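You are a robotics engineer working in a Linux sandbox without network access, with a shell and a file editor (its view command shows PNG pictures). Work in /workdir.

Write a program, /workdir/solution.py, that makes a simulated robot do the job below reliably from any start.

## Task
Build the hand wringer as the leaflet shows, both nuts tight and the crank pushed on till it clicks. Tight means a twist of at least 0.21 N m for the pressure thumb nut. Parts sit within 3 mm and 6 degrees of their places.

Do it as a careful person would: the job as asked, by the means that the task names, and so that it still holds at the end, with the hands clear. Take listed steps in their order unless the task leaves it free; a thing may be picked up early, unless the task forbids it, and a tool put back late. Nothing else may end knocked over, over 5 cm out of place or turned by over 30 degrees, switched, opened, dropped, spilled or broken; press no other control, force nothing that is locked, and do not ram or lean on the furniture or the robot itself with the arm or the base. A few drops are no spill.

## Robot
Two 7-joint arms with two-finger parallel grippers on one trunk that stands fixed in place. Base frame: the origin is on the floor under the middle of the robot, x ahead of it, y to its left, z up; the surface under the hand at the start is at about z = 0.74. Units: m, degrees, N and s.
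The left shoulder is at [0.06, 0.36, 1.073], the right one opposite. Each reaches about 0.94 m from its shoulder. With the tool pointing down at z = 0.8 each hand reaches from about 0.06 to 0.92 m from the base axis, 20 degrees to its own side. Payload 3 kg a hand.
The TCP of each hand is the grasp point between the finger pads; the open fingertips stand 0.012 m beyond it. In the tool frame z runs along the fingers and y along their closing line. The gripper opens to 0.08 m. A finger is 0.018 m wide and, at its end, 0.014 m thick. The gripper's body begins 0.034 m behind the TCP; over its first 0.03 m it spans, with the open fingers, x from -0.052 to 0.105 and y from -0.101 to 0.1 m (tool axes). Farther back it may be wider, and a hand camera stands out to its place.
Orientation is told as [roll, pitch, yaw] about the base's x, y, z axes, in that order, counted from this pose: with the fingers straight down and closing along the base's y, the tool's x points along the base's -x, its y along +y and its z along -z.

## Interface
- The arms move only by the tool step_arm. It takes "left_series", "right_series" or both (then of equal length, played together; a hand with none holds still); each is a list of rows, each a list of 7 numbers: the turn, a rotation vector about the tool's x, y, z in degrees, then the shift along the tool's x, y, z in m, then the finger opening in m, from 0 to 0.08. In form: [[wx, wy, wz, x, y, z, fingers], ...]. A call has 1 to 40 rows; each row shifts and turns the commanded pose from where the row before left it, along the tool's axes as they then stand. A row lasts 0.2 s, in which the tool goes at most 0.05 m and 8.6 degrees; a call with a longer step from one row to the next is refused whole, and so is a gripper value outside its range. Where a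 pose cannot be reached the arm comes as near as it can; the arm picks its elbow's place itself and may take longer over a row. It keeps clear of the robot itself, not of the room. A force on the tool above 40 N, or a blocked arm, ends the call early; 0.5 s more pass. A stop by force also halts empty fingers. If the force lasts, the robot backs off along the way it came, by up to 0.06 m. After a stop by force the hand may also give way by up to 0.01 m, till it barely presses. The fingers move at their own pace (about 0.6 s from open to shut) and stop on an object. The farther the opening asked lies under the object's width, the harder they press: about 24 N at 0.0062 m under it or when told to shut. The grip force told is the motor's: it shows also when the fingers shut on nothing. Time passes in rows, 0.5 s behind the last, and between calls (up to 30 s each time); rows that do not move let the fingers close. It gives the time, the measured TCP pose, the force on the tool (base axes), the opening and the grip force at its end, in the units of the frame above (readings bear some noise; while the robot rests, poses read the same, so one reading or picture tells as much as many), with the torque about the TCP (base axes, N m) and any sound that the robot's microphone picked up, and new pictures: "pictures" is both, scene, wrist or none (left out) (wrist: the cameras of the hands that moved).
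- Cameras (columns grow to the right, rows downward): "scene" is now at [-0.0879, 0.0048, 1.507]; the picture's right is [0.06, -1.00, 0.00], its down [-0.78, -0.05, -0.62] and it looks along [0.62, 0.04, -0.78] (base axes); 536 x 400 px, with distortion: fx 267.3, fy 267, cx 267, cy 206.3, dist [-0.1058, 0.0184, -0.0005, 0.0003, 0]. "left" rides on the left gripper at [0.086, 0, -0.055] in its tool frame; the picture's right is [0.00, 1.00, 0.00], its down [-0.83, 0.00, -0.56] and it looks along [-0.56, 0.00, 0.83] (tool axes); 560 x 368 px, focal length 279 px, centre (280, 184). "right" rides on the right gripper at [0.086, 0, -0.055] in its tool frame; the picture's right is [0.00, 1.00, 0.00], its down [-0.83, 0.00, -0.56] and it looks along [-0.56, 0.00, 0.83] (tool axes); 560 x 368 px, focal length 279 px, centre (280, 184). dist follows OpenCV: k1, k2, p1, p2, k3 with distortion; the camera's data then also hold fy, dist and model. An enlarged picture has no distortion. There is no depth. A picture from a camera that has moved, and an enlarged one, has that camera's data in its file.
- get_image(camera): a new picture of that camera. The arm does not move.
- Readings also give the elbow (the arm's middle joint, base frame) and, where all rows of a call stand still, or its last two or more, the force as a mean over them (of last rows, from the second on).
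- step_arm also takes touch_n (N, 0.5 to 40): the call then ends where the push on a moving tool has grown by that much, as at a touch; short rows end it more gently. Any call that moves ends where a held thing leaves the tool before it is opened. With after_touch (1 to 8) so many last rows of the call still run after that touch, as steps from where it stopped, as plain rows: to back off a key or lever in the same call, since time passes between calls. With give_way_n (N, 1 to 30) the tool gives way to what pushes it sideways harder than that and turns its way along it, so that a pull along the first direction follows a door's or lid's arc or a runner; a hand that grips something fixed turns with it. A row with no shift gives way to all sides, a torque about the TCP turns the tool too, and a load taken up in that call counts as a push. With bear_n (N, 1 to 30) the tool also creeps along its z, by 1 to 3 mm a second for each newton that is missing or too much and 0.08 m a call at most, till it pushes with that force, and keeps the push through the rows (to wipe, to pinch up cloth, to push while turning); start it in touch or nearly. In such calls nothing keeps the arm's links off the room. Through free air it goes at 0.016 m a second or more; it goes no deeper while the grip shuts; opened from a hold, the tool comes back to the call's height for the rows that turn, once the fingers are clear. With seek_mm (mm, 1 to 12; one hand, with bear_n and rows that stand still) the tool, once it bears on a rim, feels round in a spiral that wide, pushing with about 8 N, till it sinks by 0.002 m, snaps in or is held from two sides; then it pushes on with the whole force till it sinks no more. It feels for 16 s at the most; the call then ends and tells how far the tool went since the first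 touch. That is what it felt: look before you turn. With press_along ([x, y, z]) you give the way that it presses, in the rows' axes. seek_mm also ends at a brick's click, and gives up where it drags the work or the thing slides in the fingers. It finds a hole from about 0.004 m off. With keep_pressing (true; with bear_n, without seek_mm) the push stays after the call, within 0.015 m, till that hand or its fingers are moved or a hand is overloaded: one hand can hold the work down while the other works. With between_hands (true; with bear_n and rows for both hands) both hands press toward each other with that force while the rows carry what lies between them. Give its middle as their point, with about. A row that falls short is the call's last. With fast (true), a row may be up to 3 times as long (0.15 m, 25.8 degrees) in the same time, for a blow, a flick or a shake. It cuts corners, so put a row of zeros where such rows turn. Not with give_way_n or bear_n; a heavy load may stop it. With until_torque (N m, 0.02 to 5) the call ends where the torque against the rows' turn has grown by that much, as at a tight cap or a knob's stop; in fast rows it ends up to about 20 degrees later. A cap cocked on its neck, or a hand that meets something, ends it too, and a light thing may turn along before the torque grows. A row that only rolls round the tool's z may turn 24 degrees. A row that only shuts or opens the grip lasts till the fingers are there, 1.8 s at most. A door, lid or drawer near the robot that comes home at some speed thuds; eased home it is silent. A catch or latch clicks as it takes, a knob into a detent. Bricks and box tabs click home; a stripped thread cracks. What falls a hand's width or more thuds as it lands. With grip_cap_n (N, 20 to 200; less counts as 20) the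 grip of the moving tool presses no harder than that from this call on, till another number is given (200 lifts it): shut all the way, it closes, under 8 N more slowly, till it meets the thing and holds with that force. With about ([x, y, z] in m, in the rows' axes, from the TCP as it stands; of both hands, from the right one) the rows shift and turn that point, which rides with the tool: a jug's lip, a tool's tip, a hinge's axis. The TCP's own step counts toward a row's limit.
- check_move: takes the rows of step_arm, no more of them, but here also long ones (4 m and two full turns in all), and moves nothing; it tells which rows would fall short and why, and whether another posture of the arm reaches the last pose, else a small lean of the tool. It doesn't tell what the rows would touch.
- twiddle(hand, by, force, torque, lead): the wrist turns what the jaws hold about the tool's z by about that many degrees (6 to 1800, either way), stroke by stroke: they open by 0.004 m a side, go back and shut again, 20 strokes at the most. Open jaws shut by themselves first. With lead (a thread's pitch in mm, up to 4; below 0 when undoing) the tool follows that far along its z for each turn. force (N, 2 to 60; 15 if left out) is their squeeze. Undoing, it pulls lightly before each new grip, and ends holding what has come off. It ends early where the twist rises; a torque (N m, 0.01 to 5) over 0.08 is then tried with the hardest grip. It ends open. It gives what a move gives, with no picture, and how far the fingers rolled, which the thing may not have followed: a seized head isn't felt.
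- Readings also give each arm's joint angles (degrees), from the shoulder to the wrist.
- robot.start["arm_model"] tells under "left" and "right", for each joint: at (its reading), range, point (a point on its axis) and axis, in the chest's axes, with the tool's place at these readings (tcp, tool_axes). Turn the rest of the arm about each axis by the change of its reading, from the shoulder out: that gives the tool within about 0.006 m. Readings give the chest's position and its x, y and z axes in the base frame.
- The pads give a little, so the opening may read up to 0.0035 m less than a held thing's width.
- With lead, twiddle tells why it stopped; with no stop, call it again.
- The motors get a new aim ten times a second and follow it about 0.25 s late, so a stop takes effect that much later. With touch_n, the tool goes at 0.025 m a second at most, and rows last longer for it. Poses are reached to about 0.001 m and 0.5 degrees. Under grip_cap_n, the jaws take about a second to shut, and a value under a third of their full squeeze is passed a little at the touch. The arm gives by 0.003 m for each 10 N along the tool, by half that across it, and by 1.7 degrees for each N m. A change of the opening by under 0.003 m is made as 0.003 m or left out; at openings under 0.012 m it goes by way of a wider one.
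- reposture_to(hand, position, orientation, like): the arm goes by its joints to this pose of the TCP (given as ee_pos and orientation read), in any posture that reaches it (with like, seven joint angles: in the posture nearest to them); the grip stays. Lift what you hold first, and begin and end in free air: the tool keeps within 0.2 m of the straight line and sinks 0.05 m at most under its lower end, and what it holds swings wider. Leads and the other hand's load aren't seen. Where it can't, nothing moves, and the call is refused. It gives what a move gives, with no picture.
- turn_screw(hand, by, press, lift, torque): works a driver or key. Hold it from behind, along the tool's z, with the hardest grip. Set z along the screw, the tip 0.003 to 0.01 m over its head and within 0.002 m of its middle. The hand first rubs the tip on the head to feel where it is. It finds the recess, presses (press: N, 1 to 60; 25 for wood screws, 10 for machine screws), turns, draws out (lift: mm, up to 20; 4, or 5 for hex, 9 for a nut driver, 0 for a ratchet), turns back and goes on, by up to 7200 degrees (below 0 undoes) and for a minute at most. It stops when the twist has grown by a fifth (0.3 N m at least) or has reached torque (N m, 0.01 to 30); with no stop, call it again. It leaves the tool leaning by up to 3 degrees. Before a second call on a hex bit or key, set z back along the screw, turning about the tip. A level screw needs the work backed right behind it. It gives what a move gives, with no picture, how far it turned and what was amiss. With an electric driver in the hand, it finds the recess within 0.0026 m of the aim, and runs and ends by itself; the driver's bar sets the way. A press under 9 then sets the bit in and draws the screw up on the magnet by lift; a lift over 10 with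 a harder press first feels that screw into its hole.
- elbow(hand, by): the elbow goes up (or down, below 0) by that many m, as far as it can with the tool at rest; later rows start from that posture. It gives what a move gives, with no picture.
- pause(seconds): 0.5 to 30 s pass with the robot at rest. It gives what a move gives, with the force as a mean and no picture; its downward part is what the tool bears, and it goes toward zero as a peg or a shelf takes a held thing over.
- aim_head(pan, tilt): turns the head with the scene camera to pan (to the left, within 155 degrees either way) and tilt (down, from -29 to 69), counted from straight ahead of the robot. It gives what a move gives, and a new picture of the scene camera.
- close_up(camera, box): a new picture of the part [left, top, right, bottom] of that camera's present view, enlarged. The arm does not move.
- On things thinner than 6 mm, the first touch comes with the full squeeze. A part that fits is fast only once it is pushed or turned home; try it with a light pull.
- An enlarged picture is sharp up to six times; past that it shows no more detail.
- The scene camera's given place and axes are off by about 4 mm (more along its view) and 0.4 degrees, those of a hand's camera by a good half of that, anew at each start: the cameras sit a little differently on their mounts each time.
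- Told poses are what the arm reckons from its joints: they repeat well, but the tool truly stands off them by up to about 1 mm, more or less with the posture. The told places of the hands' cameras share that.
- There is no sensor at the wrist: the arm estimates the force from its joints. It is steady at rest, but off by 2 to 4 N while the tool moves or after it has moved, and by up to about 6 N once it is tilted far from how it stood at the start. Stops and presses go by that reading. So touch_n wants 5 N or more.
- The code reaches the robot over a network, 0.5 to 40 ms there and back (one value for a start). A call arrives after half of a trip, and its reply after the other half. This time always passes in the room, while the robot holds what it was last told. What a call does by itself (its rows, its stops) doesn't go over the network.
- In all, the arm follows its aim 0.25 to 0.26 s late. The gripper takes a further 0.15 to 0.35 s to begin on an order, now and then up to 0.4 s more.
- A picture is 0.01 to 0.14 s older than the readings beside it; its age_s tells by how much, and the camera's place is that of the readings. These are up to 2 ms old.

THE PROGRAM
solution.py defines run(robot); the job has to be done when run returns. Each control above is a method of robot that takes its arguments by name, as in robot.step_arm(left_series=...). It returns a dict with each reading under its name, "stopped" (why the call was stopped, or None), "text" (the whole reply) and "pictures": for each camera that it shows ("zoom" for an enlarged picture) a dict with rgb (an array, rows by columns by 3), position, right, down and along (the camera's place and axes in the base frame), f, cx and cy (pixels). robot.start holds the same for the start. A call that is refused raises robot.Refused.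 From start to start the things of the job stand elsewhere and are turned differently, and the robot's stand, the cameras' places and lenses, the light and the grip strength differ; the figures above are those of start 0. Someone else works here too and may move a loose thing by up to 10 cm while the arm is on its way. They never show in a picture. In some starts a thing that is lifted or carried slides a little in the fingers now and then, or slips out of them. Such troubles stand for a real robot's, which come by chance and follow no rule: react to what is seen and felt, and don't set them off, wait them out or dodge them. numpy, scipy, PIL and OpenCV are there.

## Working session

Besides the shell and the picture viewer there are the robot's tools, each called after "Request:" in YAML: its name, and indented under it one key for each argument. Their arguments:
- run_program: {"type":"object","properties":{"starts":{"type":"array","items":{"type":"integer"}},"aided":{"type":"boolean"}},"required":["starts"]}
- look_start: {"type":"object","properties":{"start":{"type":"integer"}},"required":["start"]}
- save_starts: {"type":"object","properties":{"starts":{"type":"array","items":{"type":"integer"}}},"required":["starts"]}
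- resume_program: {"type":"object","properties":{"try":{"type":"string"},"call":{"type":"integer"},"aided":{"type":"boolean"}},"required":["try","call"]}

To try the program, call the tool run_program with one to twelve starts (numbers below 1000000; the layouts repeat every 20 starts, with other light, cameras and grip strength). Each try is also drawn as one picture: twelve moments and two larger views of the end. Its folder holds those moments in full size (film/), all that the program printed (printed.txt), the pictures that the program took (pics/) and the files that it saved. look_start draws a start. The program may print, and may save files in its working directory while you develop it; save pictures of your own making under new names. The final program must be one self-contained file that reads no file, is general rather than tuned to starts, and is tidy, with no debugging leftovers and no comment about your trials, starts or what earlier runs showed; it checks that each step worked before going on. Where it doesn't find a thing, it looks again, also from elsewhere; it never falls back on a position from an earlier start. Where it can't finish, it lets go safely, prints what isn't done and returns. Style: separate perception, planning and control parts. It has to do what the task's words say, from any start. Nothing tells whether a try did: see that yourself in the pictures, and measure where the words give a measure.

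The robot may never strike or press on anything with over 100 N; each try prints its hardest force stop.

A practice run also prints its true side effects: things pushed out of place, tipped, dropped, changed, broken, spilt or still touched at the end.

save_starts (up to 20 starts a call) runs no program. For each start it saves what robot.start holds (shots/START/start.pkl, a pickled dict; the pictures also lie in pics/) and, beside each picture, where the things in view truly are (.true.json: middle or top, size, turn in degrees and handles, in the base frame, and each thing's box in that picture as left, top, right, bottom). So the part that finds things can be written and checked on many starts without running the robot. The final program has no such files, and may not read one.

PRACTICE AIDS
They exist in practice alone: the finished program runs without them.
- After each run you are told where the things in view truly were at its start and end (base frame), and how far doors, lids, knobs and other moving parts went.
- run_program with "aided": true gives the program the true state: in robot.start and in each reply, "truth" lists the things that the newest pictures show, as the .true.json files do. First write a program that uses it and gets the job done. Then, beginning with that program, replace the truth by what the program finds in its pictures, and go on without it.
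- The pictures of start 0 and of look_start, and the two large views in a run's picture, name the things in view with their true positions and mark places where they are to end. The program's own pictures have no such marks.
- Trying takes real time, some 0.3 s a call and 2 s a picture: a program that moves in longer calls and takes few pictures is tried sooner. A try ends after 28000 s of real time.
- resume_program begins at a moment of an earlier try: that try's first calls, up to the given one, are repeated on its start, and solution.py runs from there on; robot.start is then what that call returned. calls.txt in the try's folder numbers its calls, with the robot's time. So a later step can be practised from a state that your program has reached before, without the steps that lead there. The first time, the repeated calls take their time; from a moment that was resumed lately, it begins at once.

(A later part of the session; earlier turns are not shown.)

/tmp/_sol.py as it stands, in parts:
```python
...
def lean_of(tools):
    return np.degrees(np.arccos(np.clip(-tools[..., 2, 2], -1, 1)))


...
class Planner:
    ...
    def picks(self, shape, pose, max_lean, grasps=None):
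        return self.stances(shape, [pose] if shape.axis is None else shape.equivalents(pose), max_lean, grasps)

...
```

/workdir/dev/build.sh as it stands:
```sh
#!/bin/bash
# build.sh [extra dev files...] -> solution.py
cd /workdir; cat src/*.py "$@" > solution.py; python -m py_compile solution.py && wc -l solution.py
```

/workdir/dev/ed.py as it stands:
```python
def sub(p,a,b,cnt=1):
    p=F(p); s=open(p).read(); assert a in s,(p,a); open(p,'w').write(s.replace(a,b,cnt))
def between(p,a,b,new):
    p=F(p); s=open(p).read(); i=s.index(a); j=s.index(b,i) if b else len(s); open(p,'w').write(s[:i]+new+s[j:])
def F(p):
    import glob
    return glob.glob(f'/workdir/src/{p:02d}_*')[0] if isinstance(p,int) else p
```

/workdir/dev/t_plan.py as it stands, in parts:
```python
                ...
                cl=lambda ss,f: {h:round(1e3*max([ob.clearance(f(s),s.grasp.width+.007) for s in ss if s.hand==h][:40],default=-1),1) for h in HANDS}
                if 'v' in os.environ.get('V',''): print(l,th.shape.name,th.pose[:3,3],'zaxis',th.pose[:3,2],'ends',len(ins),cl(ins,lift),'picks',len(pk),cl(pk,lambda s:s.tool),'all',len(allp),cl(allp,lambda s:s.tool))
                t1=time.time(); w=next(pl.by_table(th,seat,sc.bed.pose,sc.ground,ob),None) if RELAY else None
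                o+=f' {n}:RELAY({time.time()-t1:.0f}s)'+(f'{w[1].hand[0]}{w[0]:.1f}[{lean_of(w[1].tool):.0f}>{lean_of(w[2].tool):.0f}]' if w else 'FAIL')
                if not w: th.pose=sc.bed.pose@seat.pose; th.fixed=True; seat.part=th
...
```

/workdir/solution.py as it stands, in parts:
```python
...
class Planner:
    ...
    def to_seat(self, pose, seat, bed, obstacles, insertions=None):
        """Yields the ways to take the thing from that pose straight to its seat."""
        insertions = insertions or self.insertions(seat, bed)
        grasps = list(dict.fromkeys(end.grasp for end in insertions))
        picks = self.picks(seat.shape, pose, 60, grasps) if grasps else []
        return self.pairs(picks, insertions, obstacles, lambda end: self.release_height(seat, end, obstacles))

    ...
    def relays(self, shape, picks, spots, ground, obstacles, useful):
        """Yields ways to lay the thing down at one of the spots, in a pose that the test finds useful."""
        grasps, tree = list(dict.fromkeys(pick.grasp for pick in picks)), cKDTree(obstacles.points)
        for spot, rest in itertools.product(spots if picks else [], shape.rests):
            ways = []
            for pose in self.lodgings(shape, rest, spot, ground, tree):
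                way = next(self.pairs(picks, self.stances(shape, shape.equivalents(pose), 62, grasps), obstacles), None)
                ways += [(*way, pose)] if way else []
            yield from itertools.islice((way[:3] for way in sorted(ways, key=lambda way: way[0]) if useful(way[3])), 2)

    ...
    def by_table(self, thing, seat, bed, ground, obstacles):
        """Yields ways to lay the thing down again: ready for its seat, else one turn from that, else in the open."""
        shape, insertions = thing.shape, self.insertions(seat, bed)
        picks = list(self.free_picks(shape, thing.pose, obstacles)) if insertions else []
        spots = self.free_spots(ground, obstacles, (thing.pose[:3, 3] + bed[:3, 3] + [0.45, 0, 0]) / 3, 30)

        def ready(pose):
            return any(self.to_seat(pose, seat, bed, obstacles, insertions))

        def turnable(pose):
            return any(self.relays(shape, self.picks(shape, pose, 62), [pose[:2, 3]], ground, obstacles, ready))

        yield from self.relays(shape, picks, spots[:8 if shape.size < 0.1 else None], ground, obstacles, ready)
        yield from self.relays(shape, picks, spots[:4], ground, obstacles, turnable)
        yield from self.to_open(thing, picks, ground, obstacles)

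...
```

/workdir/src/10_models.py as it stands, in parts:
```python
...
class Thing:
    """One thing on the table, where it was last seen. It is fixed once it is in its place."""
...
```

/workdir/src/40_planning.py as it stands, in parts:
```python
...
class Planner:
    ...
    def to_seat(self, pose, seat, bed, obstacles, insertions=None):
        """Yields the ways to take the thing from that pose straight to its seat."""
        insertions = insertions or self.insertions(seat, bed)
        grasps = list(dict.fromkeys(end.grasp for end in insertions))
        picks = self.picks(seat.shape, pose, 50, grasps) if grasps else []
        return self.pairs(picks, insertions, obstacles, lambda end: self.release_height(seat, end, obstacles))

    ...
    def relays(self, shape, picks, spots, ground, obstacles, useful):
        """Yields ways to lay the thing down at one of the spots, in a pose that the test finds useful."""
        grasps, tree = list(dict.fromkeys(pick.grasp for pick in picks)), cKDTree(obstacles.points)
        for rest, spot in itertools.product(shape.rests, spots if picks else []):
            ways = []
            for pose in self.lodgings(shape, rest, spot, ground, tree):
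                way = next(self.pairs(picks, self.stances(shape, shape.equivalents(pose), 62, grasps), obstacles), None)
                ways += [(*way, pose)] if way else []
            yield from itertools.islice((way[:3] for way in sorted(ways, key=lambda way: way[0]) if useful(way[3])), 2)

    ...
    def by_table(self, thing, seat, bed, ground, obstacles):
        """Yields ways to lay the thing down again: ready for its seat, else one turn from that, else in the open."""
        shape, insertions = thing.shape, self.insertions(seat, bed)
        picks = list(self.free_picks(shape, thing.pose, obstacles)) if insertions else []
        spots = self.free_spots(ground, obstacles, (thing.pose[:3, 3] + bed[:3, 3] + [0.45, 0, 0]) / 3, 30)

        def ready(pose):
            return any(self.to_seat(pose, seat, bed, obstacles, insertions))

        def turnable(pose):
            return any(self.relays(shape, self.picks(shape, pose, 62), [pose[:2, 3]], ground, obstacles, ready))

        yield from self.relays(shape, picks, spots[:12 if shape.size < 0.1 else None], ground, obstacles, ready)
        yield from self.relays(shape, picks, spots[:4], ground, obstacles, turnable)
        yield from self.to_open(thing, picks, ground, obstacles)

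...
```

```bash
                    self.rise(hand, TABLE_Z + 0.22 - self.arms.pose(hand)[2, 3])
                self.arms.reposture(hand, PARKED[hand])

''')
between(50,'    def creep(','','''    def creep(self, hand, goal, stride, touch=10, start=None):
        """Goes slowly along the line from start to the goal; returns whether something was touched on the way."""
        start = self.arms.pose(hand) if start is None else start
        way = difference(goal, start)
        count = int(max(distance(goal, start) / stride, angle(goal, start) / 2)) + 1
        return bool(self.play({hand: [nudged(start, way * (k + 1) / count) for k in range(count)]}, touch_n=touch))

    def take(self, stance, thing):
        """Lowers the open hand round the thing and grips it."""
        hand, tool = stance.hand, stance.tool
        touched = self.creep(hand, backed_off(tool, 0.015), 5 * MM, start=backed_off(tool, 0.05))
        touched = touched or self.creep(hand, tool, 3 * MM, start=backed_off(tool, 0.015))
        if touched and distance(self.arms.pose(hand), tool) > 3 * MM:
            raise Trouble(f"the fingers met something on the way to the {thing.shape.name}")
        self.arms.grip(hand, 0.0)
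        if abs(self.arms.width(hand) - stance.grasp.width + MM) > 3 * MM:
            self.arms.grip(hand, stance.opening)
            raise Trouble(f"the fingers did not close on the {thing.shape.name}")
        miss = difference(inverse(tool) @ self.arms.pose(hand), np.eye(4))
        gripped = stance.grasp.pose @ nudged(np.eye(4), miss * [1, 0, 1, 0, 1, 0])
        self.hold = Hold(hand, thing, gripped, gripped, self.arms.width(hand), thing.pose)

    def let_go(self, opening):
        hold, self.hold = self.hold, None
        self.arms.grip(hold.hand, opening)

    def rise(self, hand, length):
        self.glide(hand, backed_off(self.arms.pose(hand), length), pace=0.6)

    def lay_down(self, pose, opening):
        """Sets the held thing down by touch and lets go of it."""
        hand, tool = self.hold.hand, pose @ self.hold.grasp
        self.travel(hand, raised(tool, 0.04))
        self.creep(hand, raised(tool, 8 * MM), 5 * MM, 8)
        if self.arms.pose(hand)[2, 3] < tool[2, 3] + 10 * MM:
            self.creep(hand, raised(tool, -1.5 * MM), 2 * MM, 7)
        if self.arms.pose(hand)[2, 3] > tool[2, 3] + 7 * MM:
            self.scene.ground.block(pose[:2, 3])
            raise Trouble(f"something lies where the {self.hold.thing.shape.name} was to be put down")
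        self.let_go(opening)
        self.rise(hand, 0.04)


''')
sub(30,'''    def room(self, points):''','''    def block(self, spot):
        self.bare = np.minimum(self.bare, np.linalg.norm(CHART - spot, axis=1).reshape(self.bare.shape) - 0.03)

    def room(self, points):''')
# ---- looking
between(60,'    def get_bearings(','    def go_and_look(','''    def get_bearings(self):
        """Finds the bed, calibrates both cameras on it and then finds the parts."""
        for _ in SURVEYS:
            pictures = self.survey()
            if self.scene.find_workplace([view for _, view in pictures]):
                break
        else:
            raise Trouble("the bed was not found")
        corrections = {hand: self.calibrate(hand) for hand in HANDS}
        for hand, view in pictures:
            view.remount(corrections[hand])
        views = [view for _, view in pictures]
        self.scene.ground = Ground(views)
        self.scene.update(views)

''')
sub(60,'''                self.arms.mount[hand], self.scene.bed.pose = result
                return
''','''                correction, self.scene.bed.pose = result
                self.arms.mount[hand] = self.arms.mount[hand] @ correction
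                return correction
''')
sub(60,'''    def calibrate(self, hand):
''','''    def calibrate(self, hand):
        """Corrects the camera's mount from three different views of the bed; returns the correction."""
''')
between(60,'    def inspect(','    def confirm(','''    def search(self):
        self.scene.update([view for _, view in self.survey()])

    def inspect(self, thing, pick=None):
        """Measures a loose thing from close by, following it if it has been moved."""
        shape, scene = thing.shape, self.scene
        for _ in range(3):
            sight = self.go_and_look(thing, [pick.hand] if pick else HANDS, 32, pick and pick.tool)
            sight = sight or self.go_and_look(thing, HANDS, 45)
            found = sight and recognise(sight.close, thing, scene.ground, scene.cover(thing))
            if found and found.quality > PLAUSIBLE + 0.2:
                if found.shape is not shape:
                    scene.mistakes.append(replace(thing))
                thing.shape, thing.pose, thing.quality = found.shape, found.pose, found.quality
                if thing.shape is not shape:
                    raise Trouble(f"a {thing.shape.name} was taken for a {shape.name}")
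                return
            scene.mistakes.append(replace(thing))
            others = scene.besides(thing)
            nearby = sight and pick_out(sightings([sight.wide], shape, 1, scene.ground, others), {shape: 1}, others)
            if not nearby or nearby[0].quality < PLAUSIBLE + 0.1:
                break
            thing.pose, pick = nearby[0].pose, None
        scene.forget(thing)
        raise Trouble(f"the {shape.name} is not where it was seen")

''')
between(60,'    def go_and_look(','    def calibrate(','''    def go_and_look(self, thing, hands, slant, like=None, apart_from=()):
        """Takes a camera to a good view of the thing and looks; returns None if none gets there."""
        options = self.planner.viewpoints(thing, self.scene.cover(thing), self.mover.obstacles(), hands, slant, like)
        options = sorted(itertools.islice(options, 40 if apart_from else 8),
                         key=lambda option: -min([70] + [angle(option[1], pose) for pose in apart_from]))
        for hand, tool in options[:8]:
            if self.mover.can_visit(hand, [tool]):
                self.arms.opening[hand] = WIDE_OPEN
                self.mover.travel(hand, tool)
                return self.look(hand, thing.points(), 0.022)
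        return None

    def look(self, hand, points, margin):
        wide = self.arms.view(hand)
        return Sight(self.arms.pose(hand), self.arms.close_view(hand, wide, points, margin), wide)

''')
sub(60,'''class Lookout:''','''@dataclass(eq=False)
class Sight:
    """An enlarged and a wide view from one pose of the tool."""
    tool: np.ndarray
    close: View
    wide: View


class Lookout:''')
between(60,'        views, tools = [], []','            if result:','''        sights = []
        for slant in (35, 15, 35, 25, 25):
            sight = self.go_and_look(self.scene.bed, [hand], slant, apart_from=[sight.tool for sight in sights])
            sights += [sight] if sight and self.find_bed([sight.wide], 6) else []
            result = len(sights) > 2 and hand_eye([sight.wide for sight in sights], standing(self.scene.bed.pose))
''')
sub(60,'''                self.scene.update([view for _, view in self.survey()])
        if not''','''                self.search()
        if not''')
sub(60,'close, _ = self.look(hand, thing.points(), 0.012)','close = self.look(hand, thing.points(), 0.012).close')
between(60,'    def measure_hold(','','''    def measure_hold(self, hold, sight=None):
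        """Finds how the thing sits between the fingers."""
        sight, shape = sight or self.look(hold.hand, hold.thing.points(), 0.012), hold.thing.shape
        tool, pitch = sight.tool, 8 if shape.size < 0.1 else 3
        fit = track([sight.close], shape, tool @ inverse(hold.grasp), (4, 1.3, 4), (0.5, pitch, 0.5), tool)
        if fit.support < SEEN + 0.15:
            wider = track([sight.wide], shape, tool @ inverse(hold.grasp), (10, 1.3, 10), (1, 3 * pitch, 1), tool)
            wider = track([sight.close], shape, wider.pose, (2, 1.3, 2), (1, 3, 1), tool)
            fit = wider if wider.support > fit.support + 0.08 else fit
        if fit.support < SEEN:
            raise Trouble(f"the {shape.name} does not show between the fingers")
        hold.thing.pose = tempered(sight.close, shape, fit.pose, tool @ inverse(hold.gripped), tool[:3, 1])
        hold.grasp = inverse(hold.thing.pose) @ tool

    def measure_seated(self, seat, thing, sight):
        """Fits the thing near its seat; returns its offset along and about the bed's axes, or None."""
        self.find_bed([sight.close, sight.wide])
        bed, cover = self.scene.bed.pose, self.scene.cover(thing)
        ideal = seat.shape.nearest_twin(bed @ seat.pose, thing.pose)
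        fits = [track([sight.close], seat.shape, raised(ideal, height), (1.2, 1.2, 3), (1, 1, 1), bed, cover)
                for height in np.arange(0, seat.lead + 0.01, 0.01)]
        fit = max(fits, key=lambda fit: fit.support + 0.08 * (fit is fits[0]))
        if fit.support < SEEN:
            return None
        thing.pose = fit.pose
        return difference(inverse(bed) @ fit.pose, inverse(bed) @ ideal)

    def check(self, seat, thing, hand):
        """The offset of the thing from its seat, looked at from up to three places; None if it is not there."""
        visited, like = [], self.arms.pose(hand)
        for slant in (55, 40, 30):
            sight = self.go_and_look(thing, HANDS if visited else [hand], slant, like, visited)
            offset = sight and self.measure_seated(seat, thing, sight)
            if offset is not None:
                return offset
            visited.append(sight.tool if sight else like)
        return None


''')
open('/workdir/src/70_job.py','w').write('''# ---------------------------------------------------------------- the job

ATTEMPTS = 8
NUT_TORQUE = 0.3
PRESSED = -1.5 * MM
# Offsets (mm) for the tries at a seat: in the plane of the fingers, and along their closing line.
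SEARCH = (0, 0), (0, 0), (1.5, 0), (-1.5, 0), (0, 1.5), (0, -1.5), (3, 0), (-3, 0)


class Insertion:
    """Brings the held part into its seat. Depths tell how far it still has to go."""

    def __init__(self, lookout, seat, end):
        self.lookout, self.mover, self.arms, self.scene = lookout, lookout.mover, lookout.arms, lookout.scene
        self.seat, self.hold, self.hand = seat, lookout.mover.hold, end.hand
        self.goal = inverse(standing(self.scene.bed.pose)) @ end.pose

    @property
    def way_out(self):
        return self.scene.bed.pose[:3, :3] @ self.seat.way_out

    @property
    def depth(self):
        return (self.hold.thing.pose - self.scene.bed.pose @ self.goal)[:3, 3] @ self.way_out

    def tool_at(self, depth):
        return shift(depth * self.way_out) @ self.scene.bed.pose @ self.goal @ self.hold.grasp

    def straight_to(self, depth):
        return shift((depth - self.depth) * self.way_out) @ self.arms.pose(self.hand)

    def line_up(self):
        """Measures the held part and the bed in the same pictures."""
        entry = apply(self.scene.bed.pose @ shift(self.seat.lead * self.seat.way_out) @ self.goal, self.seat.shape.points)
        sight = self.lookout.look(self.hand, np.vstack([self.hold.thing.points(), entry]), 0.008)
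        self.lookout.measure_hold(self.hold, sight)
        if self.hold.has_slid():
            raise Trouble(f"the {self.seat.shape.name} has slid in the fingers")
        if not self.lookout.find_bed([sight.close, sight.wide], others=self.hold.thing.solids()):
            raise Trouble("the bed does not show under the hand")

    def feed(self, depth, stride, aside=None):
        """Creeps to the depth, going on after a touch as long as that gains ground; returns whether it got there."""
        start, goal = self.arms.pose(self.hand), self.straight_to(depth)
        if aside is not None:
            start, goal = (shift(aside) @ self.tool_at(d) for d in (self.depth, depth))
        touched, before = self.mover.creep(self.hand, goal, stride, 8, start), self.seat.lead - 2 * MM
        while touched and max(depth, 0) + MM < self.depth < before - 1.5 * MM:
            before = self.depth
            touched = self.mover.creep(self.hand, self.straight_to(depth), stride, 10)
        return not touched or self.depth < max(depth, 0) + MM

    def back_out(self):
        self.mover.glide(self.hand, self.straight_to(self.seat.lead + 0.02), pace=0.3)

    def enter(self):
        """Feeds the part in until its seat has caught it."""
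        seat, lead = self.seat, self.seat.lead
        over_rods = 0 if seat.shape is CRANK else (TALL_ROD + 45) * MM - self.goal[2, 3]
        self.mover.travel(self.hand, self.tool_at(max(lead + 0.025, over_rods)))
        self.line_up()
        for offsets in SEARCH:
            self.mover.glide(self.hand, self.tool_at(lead + 0.02), pace=0.5)
            self.line_up()
            across = self.tool_at(0)[:3, 1]
            aside = MM * np.array(offsets) @ [np.cross(self.way_out, across), across]
            self.mover.glide(self.hand, *(shift(aside) @ self.tool_at(lead + gap) for gap in (0.012, 0.006)), pace=0.2)
            if self.feed(seat.catch, 2 * MM, aside):
                return
            self.back_out()
        raise Trouble(f"the {seat.shape.name} does not go into its place")

    def push_till_click(self):
        self.arms.sounds = ""
        self.feed(4 * MM, 2 * MM)
        resting, pushes = self.arms.force(self.hand), 0
        while "snap" not in self.arms.sounds and "click" not in self.arms.sounds:
            if (self.arms.force(self.hand) - resting) @ self.way_out > 32 or pushes > 14:
                self.back_out()
                raise Trouble("the crank does not click")
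            self.mover.play({self.hand: [shift(-1.5 * MM * self.way_out) @ self.arms.pose(self.hand)]})
            pushes += 1
        strain = max(0.0, (self.arms.force(self.hand) - resting) @ self.way_out) * 0.15 * MM
        self.mover.play({self.hand: [shift(strain * self.way_out) @ self.arms.pose(self.hand)]})


class Builder:
    """Takes the leaflet's steps in their order and checks each."""

    def __init__(self, robot):
        self.arms, self.scene, self.planner = Arms(robot), Scene(), Planner(robot.start["chest position"])
        self.mover = Mover(self.arms, self.planner.reach, self.scene)
        self.lookout = Lookout(self.mover, self.planner)
        self.steps = make_steps()
        self.seats = [seat for step in self.steps for seat in step]
        self.tight = set()

    def build(self):
        self.lookout.get_bearings()
        if self.scene.missing(self.scene.things):
            self.lookout.search()
        self.scene.bed.pose = self.planner.crank_end(self.seats, self.scene)
        for step in self.steps:
            self.complete(step)

    def is_done(self, seat):
        return seat.part is not None and (seat.shape is not NUT or seat in self.tight)

    def complete(self, step):
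        trouble = Trouble(f"the {step[0].shape.name} could not be brought to its place")
        for _ in range(ATTEMPTS * len(step)):
            try:
                self.advance(step)
            except Trouble as error:
                trouble = error
                self.recover()
            if all(map(self.is_done, step)):
                return
        raise trouble

    def advance(self, step):
        """Does the next thing that the step needs."""
        empty = [seat for seat in step if seat.part is None]
        if not empty:
            return self.tighten(next(seat for seat in step if not self.is_done(seat)))
        seat, thing, pick = self.planner.assign(empty, self.lookout.loose(step[0].shape), self.scene)
        self.lookout.inspect(thing, pick)
        bed, obstacles = self.scene.bed.pose, obstacles_in(self.scene, thing)
        way = self.first_feasible(self.planner.to_seat(thing.pose, seat, bed, obstacles))
        if way:
            return self.fit(thing, seat, *way)
        blocker = self.planner.blocker(thing, self.scene)
        if blocker:
            return self.set_aside(blocker)
        return self.relay(thing, self.planner.by_table(thing, seat, bed, self.scene.ground, obstacles))

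    def first_feasible(self, ways):
        return next(((pick, end) for _, pick, end in itertools.islice(ways, 12)
                     if self.mover.can_visit(pick.hand, [pick.tool, end.tool])), None)

    def reach_for(self, thing, pick):
        approach = inverse(thing.pose) @ pick.tool
        self.arms.opening[pick.hand] = pick.opening
        self.mover.travel(pick.hand, backed_off(pick.tool, 0.055))
        self.lookout.confirm(pick.hand, thing)
        self.mover.take(replace(pick, tool=thing.pose @ approach), thing)

    def pick_up(self, thing, pick):
        self.reach_for(thing, pick)
        self.mover.rise(pick.hand, 0.03)
        if pick.grasp.width > THIN_WALL:
            self.lookout.measure_hold(self.mover.hold)

    def relay(self, thing, ways):
        """Lays the thing down elsewhere."""
        way = self.first_feasible(ways)
        if not way:
            raise Trouble(f"no grasp takes the {thing.shape.name} where it has to go")
        pick, end = way
        self.pick_up(thing, pick)
        self.mover.lay_down(end.pose, end.opening)

    def set_aside(self, thing):
        self.lookout.inspect(thing)
        obstacles = obstacles_in(self.scene, thing)
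        picks = list(self.planner.free_picks(thing.shape, thing.pose, obstacles))
        self.relay(thing, self.planner.to_open(thing, picks, self.scene.ground, obstacles))

    def fit(self, thing, seat, pick, end):
        self.pick_up(thing, pick)
        insertion = Insertion(self.lookout, seat, end)
        insertion.enter()
        if seat.shape is CRANK:
            insertion.push_till_click()
        elif seat.shape is NUT:
            insertion.feed(6 * MM, 1.5 * MM)
        else:
            height = self.planner.release_height(seat, replace(end, tool=insertion.tool_at(0)), self.mover.obstacles())
            outward = 0.6 * MM * np.sign(seat.pose[0, 3]) * self.scene.bed.pose[:3, 0]
            insertion.feed(height or PRESSED, 4 * MM if height else 2 * MM, outward if seat.shape in (MIDDLE, UPPER) else None)
        self.mover.let_go(end.opening)
        self.mover.rise(end.hand, 0.05)
        thing.fixed, seat.part = True, thing
        if seat.shape not in (CRANK, NUT):
            thing.pose = seat.shape.nearest_twin(self.scene.bed.pose @ seat.pose, thing.pose)
            self.verify(seat, end.hand)

    def verify(self, seat, hand):
        """Checks a stacked part. A roller is centred, so that the blocks over it pass its shoulders."""
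        offset = self.lookout.check(seat, seat.part, hand)
        for _ in range(3):
            if offset is None or offset[2] > 6 * MM:
                break
            if seat.shape in ROLLERS and abs(offset[0]) > 0.7 * MM:
                self.slide(seat.part, -offset[0])
            elif seat.shape in (MIDDLE, UPPER) and offset[2] > 1.4 * MM:
                roller = [other.part for other in self.seats if other.shape in ROLLERS and other.part][-1]
                self.slide(roller, -1.2 * MM * np.sign(seat.pose[0, 3]))
            else:
                break
            offset = self.lookout.check(seat, seat.part, hand)
        if offset is None or np.linalg.norm(offset[:3]) > 2.6 * MM or np.linalg.norm(offset[3:]) > np.radians(4):
            self.give_up(seat, offset is not None)

    def give_up(self, seat, seen):
        """Counts the seat's part as loose again."""
        seat.part.fixed = False
        if not seen:
            self.scene.forget(seat.part)
        seat.part = None
        raise Trouble(f"the {seat.shape.name} does not sit in its place")

    def slide(self, roller, length):
        """Shifts a roller along the bed in its bearings."""
        obstacles = obstacles_in(self.scene, roller)
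        picks = self.planner.picks(roller.shape, roller.pose, 30)
        way = self.first_feasible(self.planner.pairs(picks, picks, obstacles))
        if way:
            pick = way[0]
            self.reach_for(roller, pick)
            self.mover.hold = None
            goal = shift(length * self.scene.bed.pose[:3, 0]) @ self.arms.pose(pick.hand)
            for _ in range(3):
                short = (goal - self.arms.pose(pick.hand))[:3, 3] @ self.scene.bed.pose[:3, 0]
                if short * np.sign(length) > 0.25 * MM:
                    self.mover.play({pick.hand: [shift(short * self.scene.bed.pose[:3, 0]) @ self.arms.pose(pick.hand)]})
            self.arms.grip(pick.hand, pick.opening)
            self.mover.rise(pick.hand, 0.05)

    def tighten(self, seat):
        """Turns the nut until it resists at the foot of its thread; that loosens the other one."""
        nut, obstacles = seat.part, obstacles_in(self.scene, seat.part)
        hand, tool = next(((hand, tool) for hand, tool in self.planner.at_nut(nut.pose, obstacles)[:8]
                           if self.mover.can_visit(hand, [tool])), (None, None))
        if hand is None:
            raise Trouble("no hand reaches the thumb nut")
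        resists, heights = False, []
        for _ in range(6):
            self.arms.opening[hand] = 0.045
            self.mover.travel(hand, moved_to(tool, nut.pose[:3, 3] + 0.055 * Z))
            offset = self.lookout.measure_seated(seat, nut, self.lookout.look(hand, nut.points(), 0.02))
            offset = self.lookout.check(seat, nut, hand) if offset is None else offset
            if offset is None or np.linalg.norm(offset[:2]) > 3 * MM:
                self.give_up(seat, False)
            heights.append(offset[2])
            if resists and offset[2] < 3 * MM:
                self.tight = {seat} if heights[0] - heights[-1] > 1.5 * MM else self.tight | {seat}
                return
            goal = moved_to(tool, (self.scene.bed.pose @ raised(seat.pose, offset[2] + 9 * MM))[:3, 3])
            self.mover.travel(hand, raised(goal, 0.04))
            self.mover.creep(hand, goal, 4 * MM)
            if resists:
                self.arms.screw(hand, -400, 1.0)
            resists = self.arms.screw(hand, 1800, NUT_TORQUE)
            self.arms.grip(hand, 0.045)
            self.mover.rise(hand, 0.035)
        raise Trouble("the thumb nut does not get tight")

    def put_back(self):
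        """Lays the held thing down where it came from or, failing that, in the open."""
        hold, obstacles = self.mover.hold, self.mover.obstacles()
        shape, opening = hold.thing.shape, min(hold.width + 0.012, WIDE_OPEN)
        pick = Stance(hold.hand, Grasp(hold.grasp, hold.width), self.arms.pose(hold.hand), 0, 0)
        ways = self.planner.to_open(replace(hold.thing, pose=hold.origin), [pick], self.scene.ground, obstacles)
        lay_low = apply(hold.origin, shape.points)[:, 2].min() < TABLE_Z + 0.016
        fits = obstacles.clearance(hold.origin @ hold.grasp, opening) > 0
        poses = itertools.chain([hold.origin] * bool(lay_low and fits), (end.pose for _, _, end in ways), [hold.origin])
        for pose in itertools.islice(poses, 4):
            try:
                return self.mover.hold and self.mover.lay_down(pose, opening)
            except Trouble:
                continue
        if self.mover.hold:
            self.mover.let_go(opening)
            self.scene.forget(hold.thing)

    def recover(self):
        """Empties the hands and brings the arms back to their sides."""
        if self.mover.hold:
            self.put_back()
        for hand in HANDS:
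            self.mover.park(hand)
            self.arms.reposture(hand, PARKED[hand])


def run(robot):
    builder = Builder(robot)
    try:
        builder.build()
    except (Trouble, robot.Refused) as trouble:
        undone = ", ".join(seat.shape.name for seat in builder.seats if not builder.is_done(seat))
        print(f"Stopped: {trouble}. Not done: {undone}.")
    try:
        builder.recover()
    except (Trouble, robot.Refused) as trouble:
        print(f"The hands could not be drawn clear: {trouble}.")
''')
sub(50,'''    def note(self''','''    def force(self, hand):
        return np.array(self.reading[hand + "_wrist_force"])

    def note(self''')
EOF
python /tmp/e2.py && cat > /tmp/e3.py <<'EOF'
exec(open('/workdir/dev/ed.py').read())
D='/workdir/dev/dbg.py'
between(D,'def _ms(','wrap(Lookout, \'measure_seated\'','''def _ms(self, r, seat, thing, sight):
    k = keep('seated_' + short(seat.shape), [sight.close], shape=seat.shape.name, prior=self.scene.bed.pose @ seat.pose, pose=thing.pose, others=_sol(self.scene.cover(thing)), bed=self.scene.bed.pose)
    log(' ', k, 'SEATED', short(seat.shape), f'end {np.sign(seat.pose[0, 3]):.0f} s={_LAST[0].support:.2f}', None if r is None else mmdeg(r)); _LAST[0] = None
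''')
sub(D,"mmdeg(difference(s.arms.mount[h], np.eye(4)))","mmdeg(difference(r, np.eye(4)))")
sub(D,"t.fixed, t.checked)","t.fixed)"); sub(D,"t.quality, t.checked, t.fixed)","t.quality, t.fixed)")
between(D,'def _way(',"wrap(Builder, 'advance');",'''def _way(s, r, ways):
    if not r: return log('NOWAY', sys._getframe(2).f_code.co_name)
    p, e = r; R = s.planner.reach[p.hand]
    log('WAY', sys._getframe(2).f_code.co_name, p.hand, 'pick', p.tool[:3, 3], f'yaw {R.wrist(p.tool)[0]:.0f} lean {lean_of(p.tool):.0f} open {p.opening:.3f} w {p.grasp.width:.3f} cost {p.cost:.1f}', 'end', e.tool[:3, 3], f'yaw {R.wrist(e.tool)[0]:.0f} lean {lean_of(e.tool):.0f} open {e.opening:.3f} cost {e.cost:.1f}')
wrap(Builder, 'first_feasible', after=_way)
wrap(Builder, 'slide', before=lambda s, r, l: log('SLIDE', short(r.shape), round(l * 1e3, 2)))
wrap(Builder, 'set_aside', before=lambda s, t: log('ASIDE', short(t.shape)))
wrap(Insertion, 'back_out', before=lambda s: log('MISS', short(s.seat.shape), f'depth {s.depth * 1e3:.1f} lead {s.seat.lead * 1e3:.0f}'))
wrap(Insertion, 'feed', after=lambda s, r, d, *a: log('  feed', short(s.seat.shape), r, f'to {d * 1e3:.1f} at {s.depth * 1e3:.1f}', 'off', mmdeg(difference(inverse(s.scene.bed.pose) @ s.arms.pose(s.hand), inverse(s.scene.bed.pose) @ s.tool_at(s.depth)))))
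wrap(Insertion, 'push_till_click', after=lambda s, r: log('CLICK', f'depth {s.depth * 1e3:.1f}', s.arms.force(s.hand)))
wrap(Lookout, 'measure_hold', after=lambda s, r, h, *a: log('    held', mmdeg(difference(inverse(h.grasp), inverse(h.gripped)))))
''')
sub(D,"log('END'); print('cpu', round(time.process_time()),","import resource; log('END'); print('cpu', round(time.process_time()), 'MB', resource.getrusage(0).ru_maxrss // 1024, 'misses', sum('MISS' in l for l in open('log.txt')),")
sub(D,"parts=[s.part and","tight=[s in b.tight for s in b.seats], parts=[s.part and")
sub(D,"log('  screw', r,","log('SCREW', a, r,")
EOF
python /tmp/e3.py; cat dev/opt.py; dev/build.sh dev/dbg.py; timeout 500 python dev/t_plan.py r 0 1 2 5 7 2>&1 | cut -c1-330
```

```text
UPTO=3
2249 solution.py
0 yaw -76 (0.3s) low:l0.8[0>0 h63] low:r0.8[0>0 h63] dri:r2.2 cre:r1.9 mid:l0.8 mid:r0.9 red:l1.7 top:l1.4 top:r1.9 rub:r1.8 rub:r2.1 top:l1.8 thu:l1.0 thu:r1.2 cra:r2.4 11s
1 cream drive roller [ 0.72 -0.13  0.77] zaxis [-0.  0.  1.] ends 60 {'left': np.float64(9.3), 'right': -1000.0} picks 103 {'left': np.float64(0.4), 'right': np.float64(14.7)} all 103 {'left': np.float64(0.4), 'right': np.float64(14.7)}
1 yaw -106 (0.2s) low:l0.7[0>0 h63] low:l0.7[0>0 h63] dri:l3.7 cre:RELAY(0s)r12.6 cre:l3.8 mid:l0.8 mid:r1.1 red:l1.8 top:l1.3 top:r1.6 rub:r1.9 rub:l3.7 top:l2.0 thu:r1.7 thu:l2.0 cra:r2.8 9s
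2 yaw 174 (0.2s) low:l0.7[0>0 h63] low:r3.9[25>25 h57] dri:r2.3 cre:r3.6 mid:r0.9 mid:l2.5 red:l2.3 top:r1.4 top:l3.1 rub:r1.8 rub:l3.5 top:l2.1 thu:r1.2 thu:l4.0 cra:r2.7 6s
5 lower bearing block [ 0.55 -0.02  0.75] zaxis [ 0.24  0.97 -0.  ] ends 222 {'left': np.float64(7.0), 'right': np.float64(6.9)} picks 0 {'left': -1000.0, 'right': -1000.0} all 342 {'left': np.float64(13.3), 'right': np.float64(13.3)}
5 yaw -166 (0.3s) low:l1.0[12>0 h63] low:RELAY(4s)l6.2 low:l5.2[60>30 h63] dri:r2.6 cre:r3.9 mid:l0.8 mid:r1.1 red:l2.0 top:r1.4 top:l1.4 rub:l1.8 rub:r2.2 top:l1.7 thu:l1.2 thu:l1.1 cra:r2.6 15s
7 lower bearing block [0.34 0.46 0.75] zaxis [-0.99  0.06  0.15] ends 498 {'left': np.float64(7.0), 'right': np.float64(7.0)} picks 0 {'left': -1000.0, 'right': -1000.0} all 308 {'left': np.float64(13.0), 'right': np.float64(6.3)}
7 yaw -79 (0.3s) low:l1.0[0>0 h63] low:RELAY(1s)l7.4 low:r1.1[0>0 h63] dri:r2.1 cre:r1.9 mid:r0.8 mid:l0.9 red:l1.7 top:l1.4 top:r1.7 rub:r1.9 rub:r1.9 top:l1.6 thu:r1.2 thu:r1.4 cra:r2.3 12s
```

```bash
cd /workdir
cat > /tmp/e4.py <<'EOF'
exec(open('/workdir/dev/ed.py').read())
sub(40,'picks = self.picks(seat.shape, pose, 60, grasps)','picks = self.picks(seat.shape, pose, 50, grasps)')
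sub(40,'for spot, rest in itertools.product(spots if picks else [], shape.rests):','for rest, spot in itertools.product(shape.rests, spots if picks else []):')
sub(40,'spots[:8 if shape.size < 0.1 else None]','spots[:12 if shape.size < 0.1 else None]')
sub('/workdir/dev/t_plan.py',"f'{w[1].hand[0]}{w[0]:.1f}' if w else 'FAIL'","f'{w[1].hand[0]}{w[0]:.1f}[{lean_of(w[1].tool):.0f}>{lean_of(w[2].tool):.0f}]' if w else 'FAIL'")
sub('/workdir/dev/t_plan.py',"                print(l,th.shape.name","                if 'v' in os.environ.get('V',''): print(l,th.shape.name")
EOF
python /tmp/e4.py; timeout 500 python dev/t_plan.py r 5 7 9 6 2>&1 | cut -c1-330; dev/build.sh dev/dbg.py
```

```text
5 yaw -166 (0.3s) low:l1.0[12>0 h63] low:RELAY(32s)r1.7[0>0] low:RELAY(2s)l6.3[30>60] low:l0.8[0>0 h63] dri:r2.6 cre:r3.9 mid:l0.8 mid:r1.1 red:l2.0 top:r1.4 top:l1.4 rub:l1.8 rub:r2.2 top:l1.7 thu:l1.2 thu:l1.1 cra:r2.6 43s
7 yaw -79 (0.3s) low:l1.0[0>0 h63] low:RELAY(1s)l7.4[21>60] low:r1.1[0>0 h63] dri:r2.1 cre:r1.9 mid:r0.8 mid:l0.9 red:l1.7 top:l1.4 top:r1.7 rub:r1.9 rub:r1.9 top:l1.6 thu:r1.2 thu:r1.4 cra:r2.3 8s
9 yaw 178 (0.3s) low:l0.8[0>0 h63] low:RELAY(2s)l4.7[32>60] low:l0.7[0>0 h63] dri:r2.2 cre:r2.2 mid:l0.7 mid:r0.8 red:l1.8 top:l1.3 top:r1.4 rub:r1.8 rub:l4.6 top:l1.9 thu:l1.1 thu:r1.1 cra:r2.9 9s
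6 yaw 179 (0.3s) low:r1.7[17>0 h63] low:RELAY(22s)l9.1[43>50] low:RELAY(1s)r5.1[55>35] low:l1.6[0>0 h63] dri:r2.4 cre:r3.2 mid:r0.8 mid:l1.6 red:l2.0 top:r1.4 top:l2.2 rub:r1.8 rub:l3.1 top:l2.1 thu:r1.2 thu:l1.9 cra:r2.8 31s
2249 solution.py
```

```bash
cd /workdir && wc -l src/* dev/dbg.py && cat dev/build.sh
```

```text
   175 src/00_geometry.py
   284 src/10_models.py
   299 src/20_vision.py
   283 src/30_finding.py
   391 src/40_planning.py
   249 src/50_control.py
   176 src/60_looking.py
   296 src/70_job.py
    96 dev/dbg.py
  2249 total
#!/bin/bash
# build.sh [extra dev files...] -> solution.py
cd /workdir; cat src/*.py "$@" > solution.py; python -m py_compile solution.py && wc -l solution.py
```

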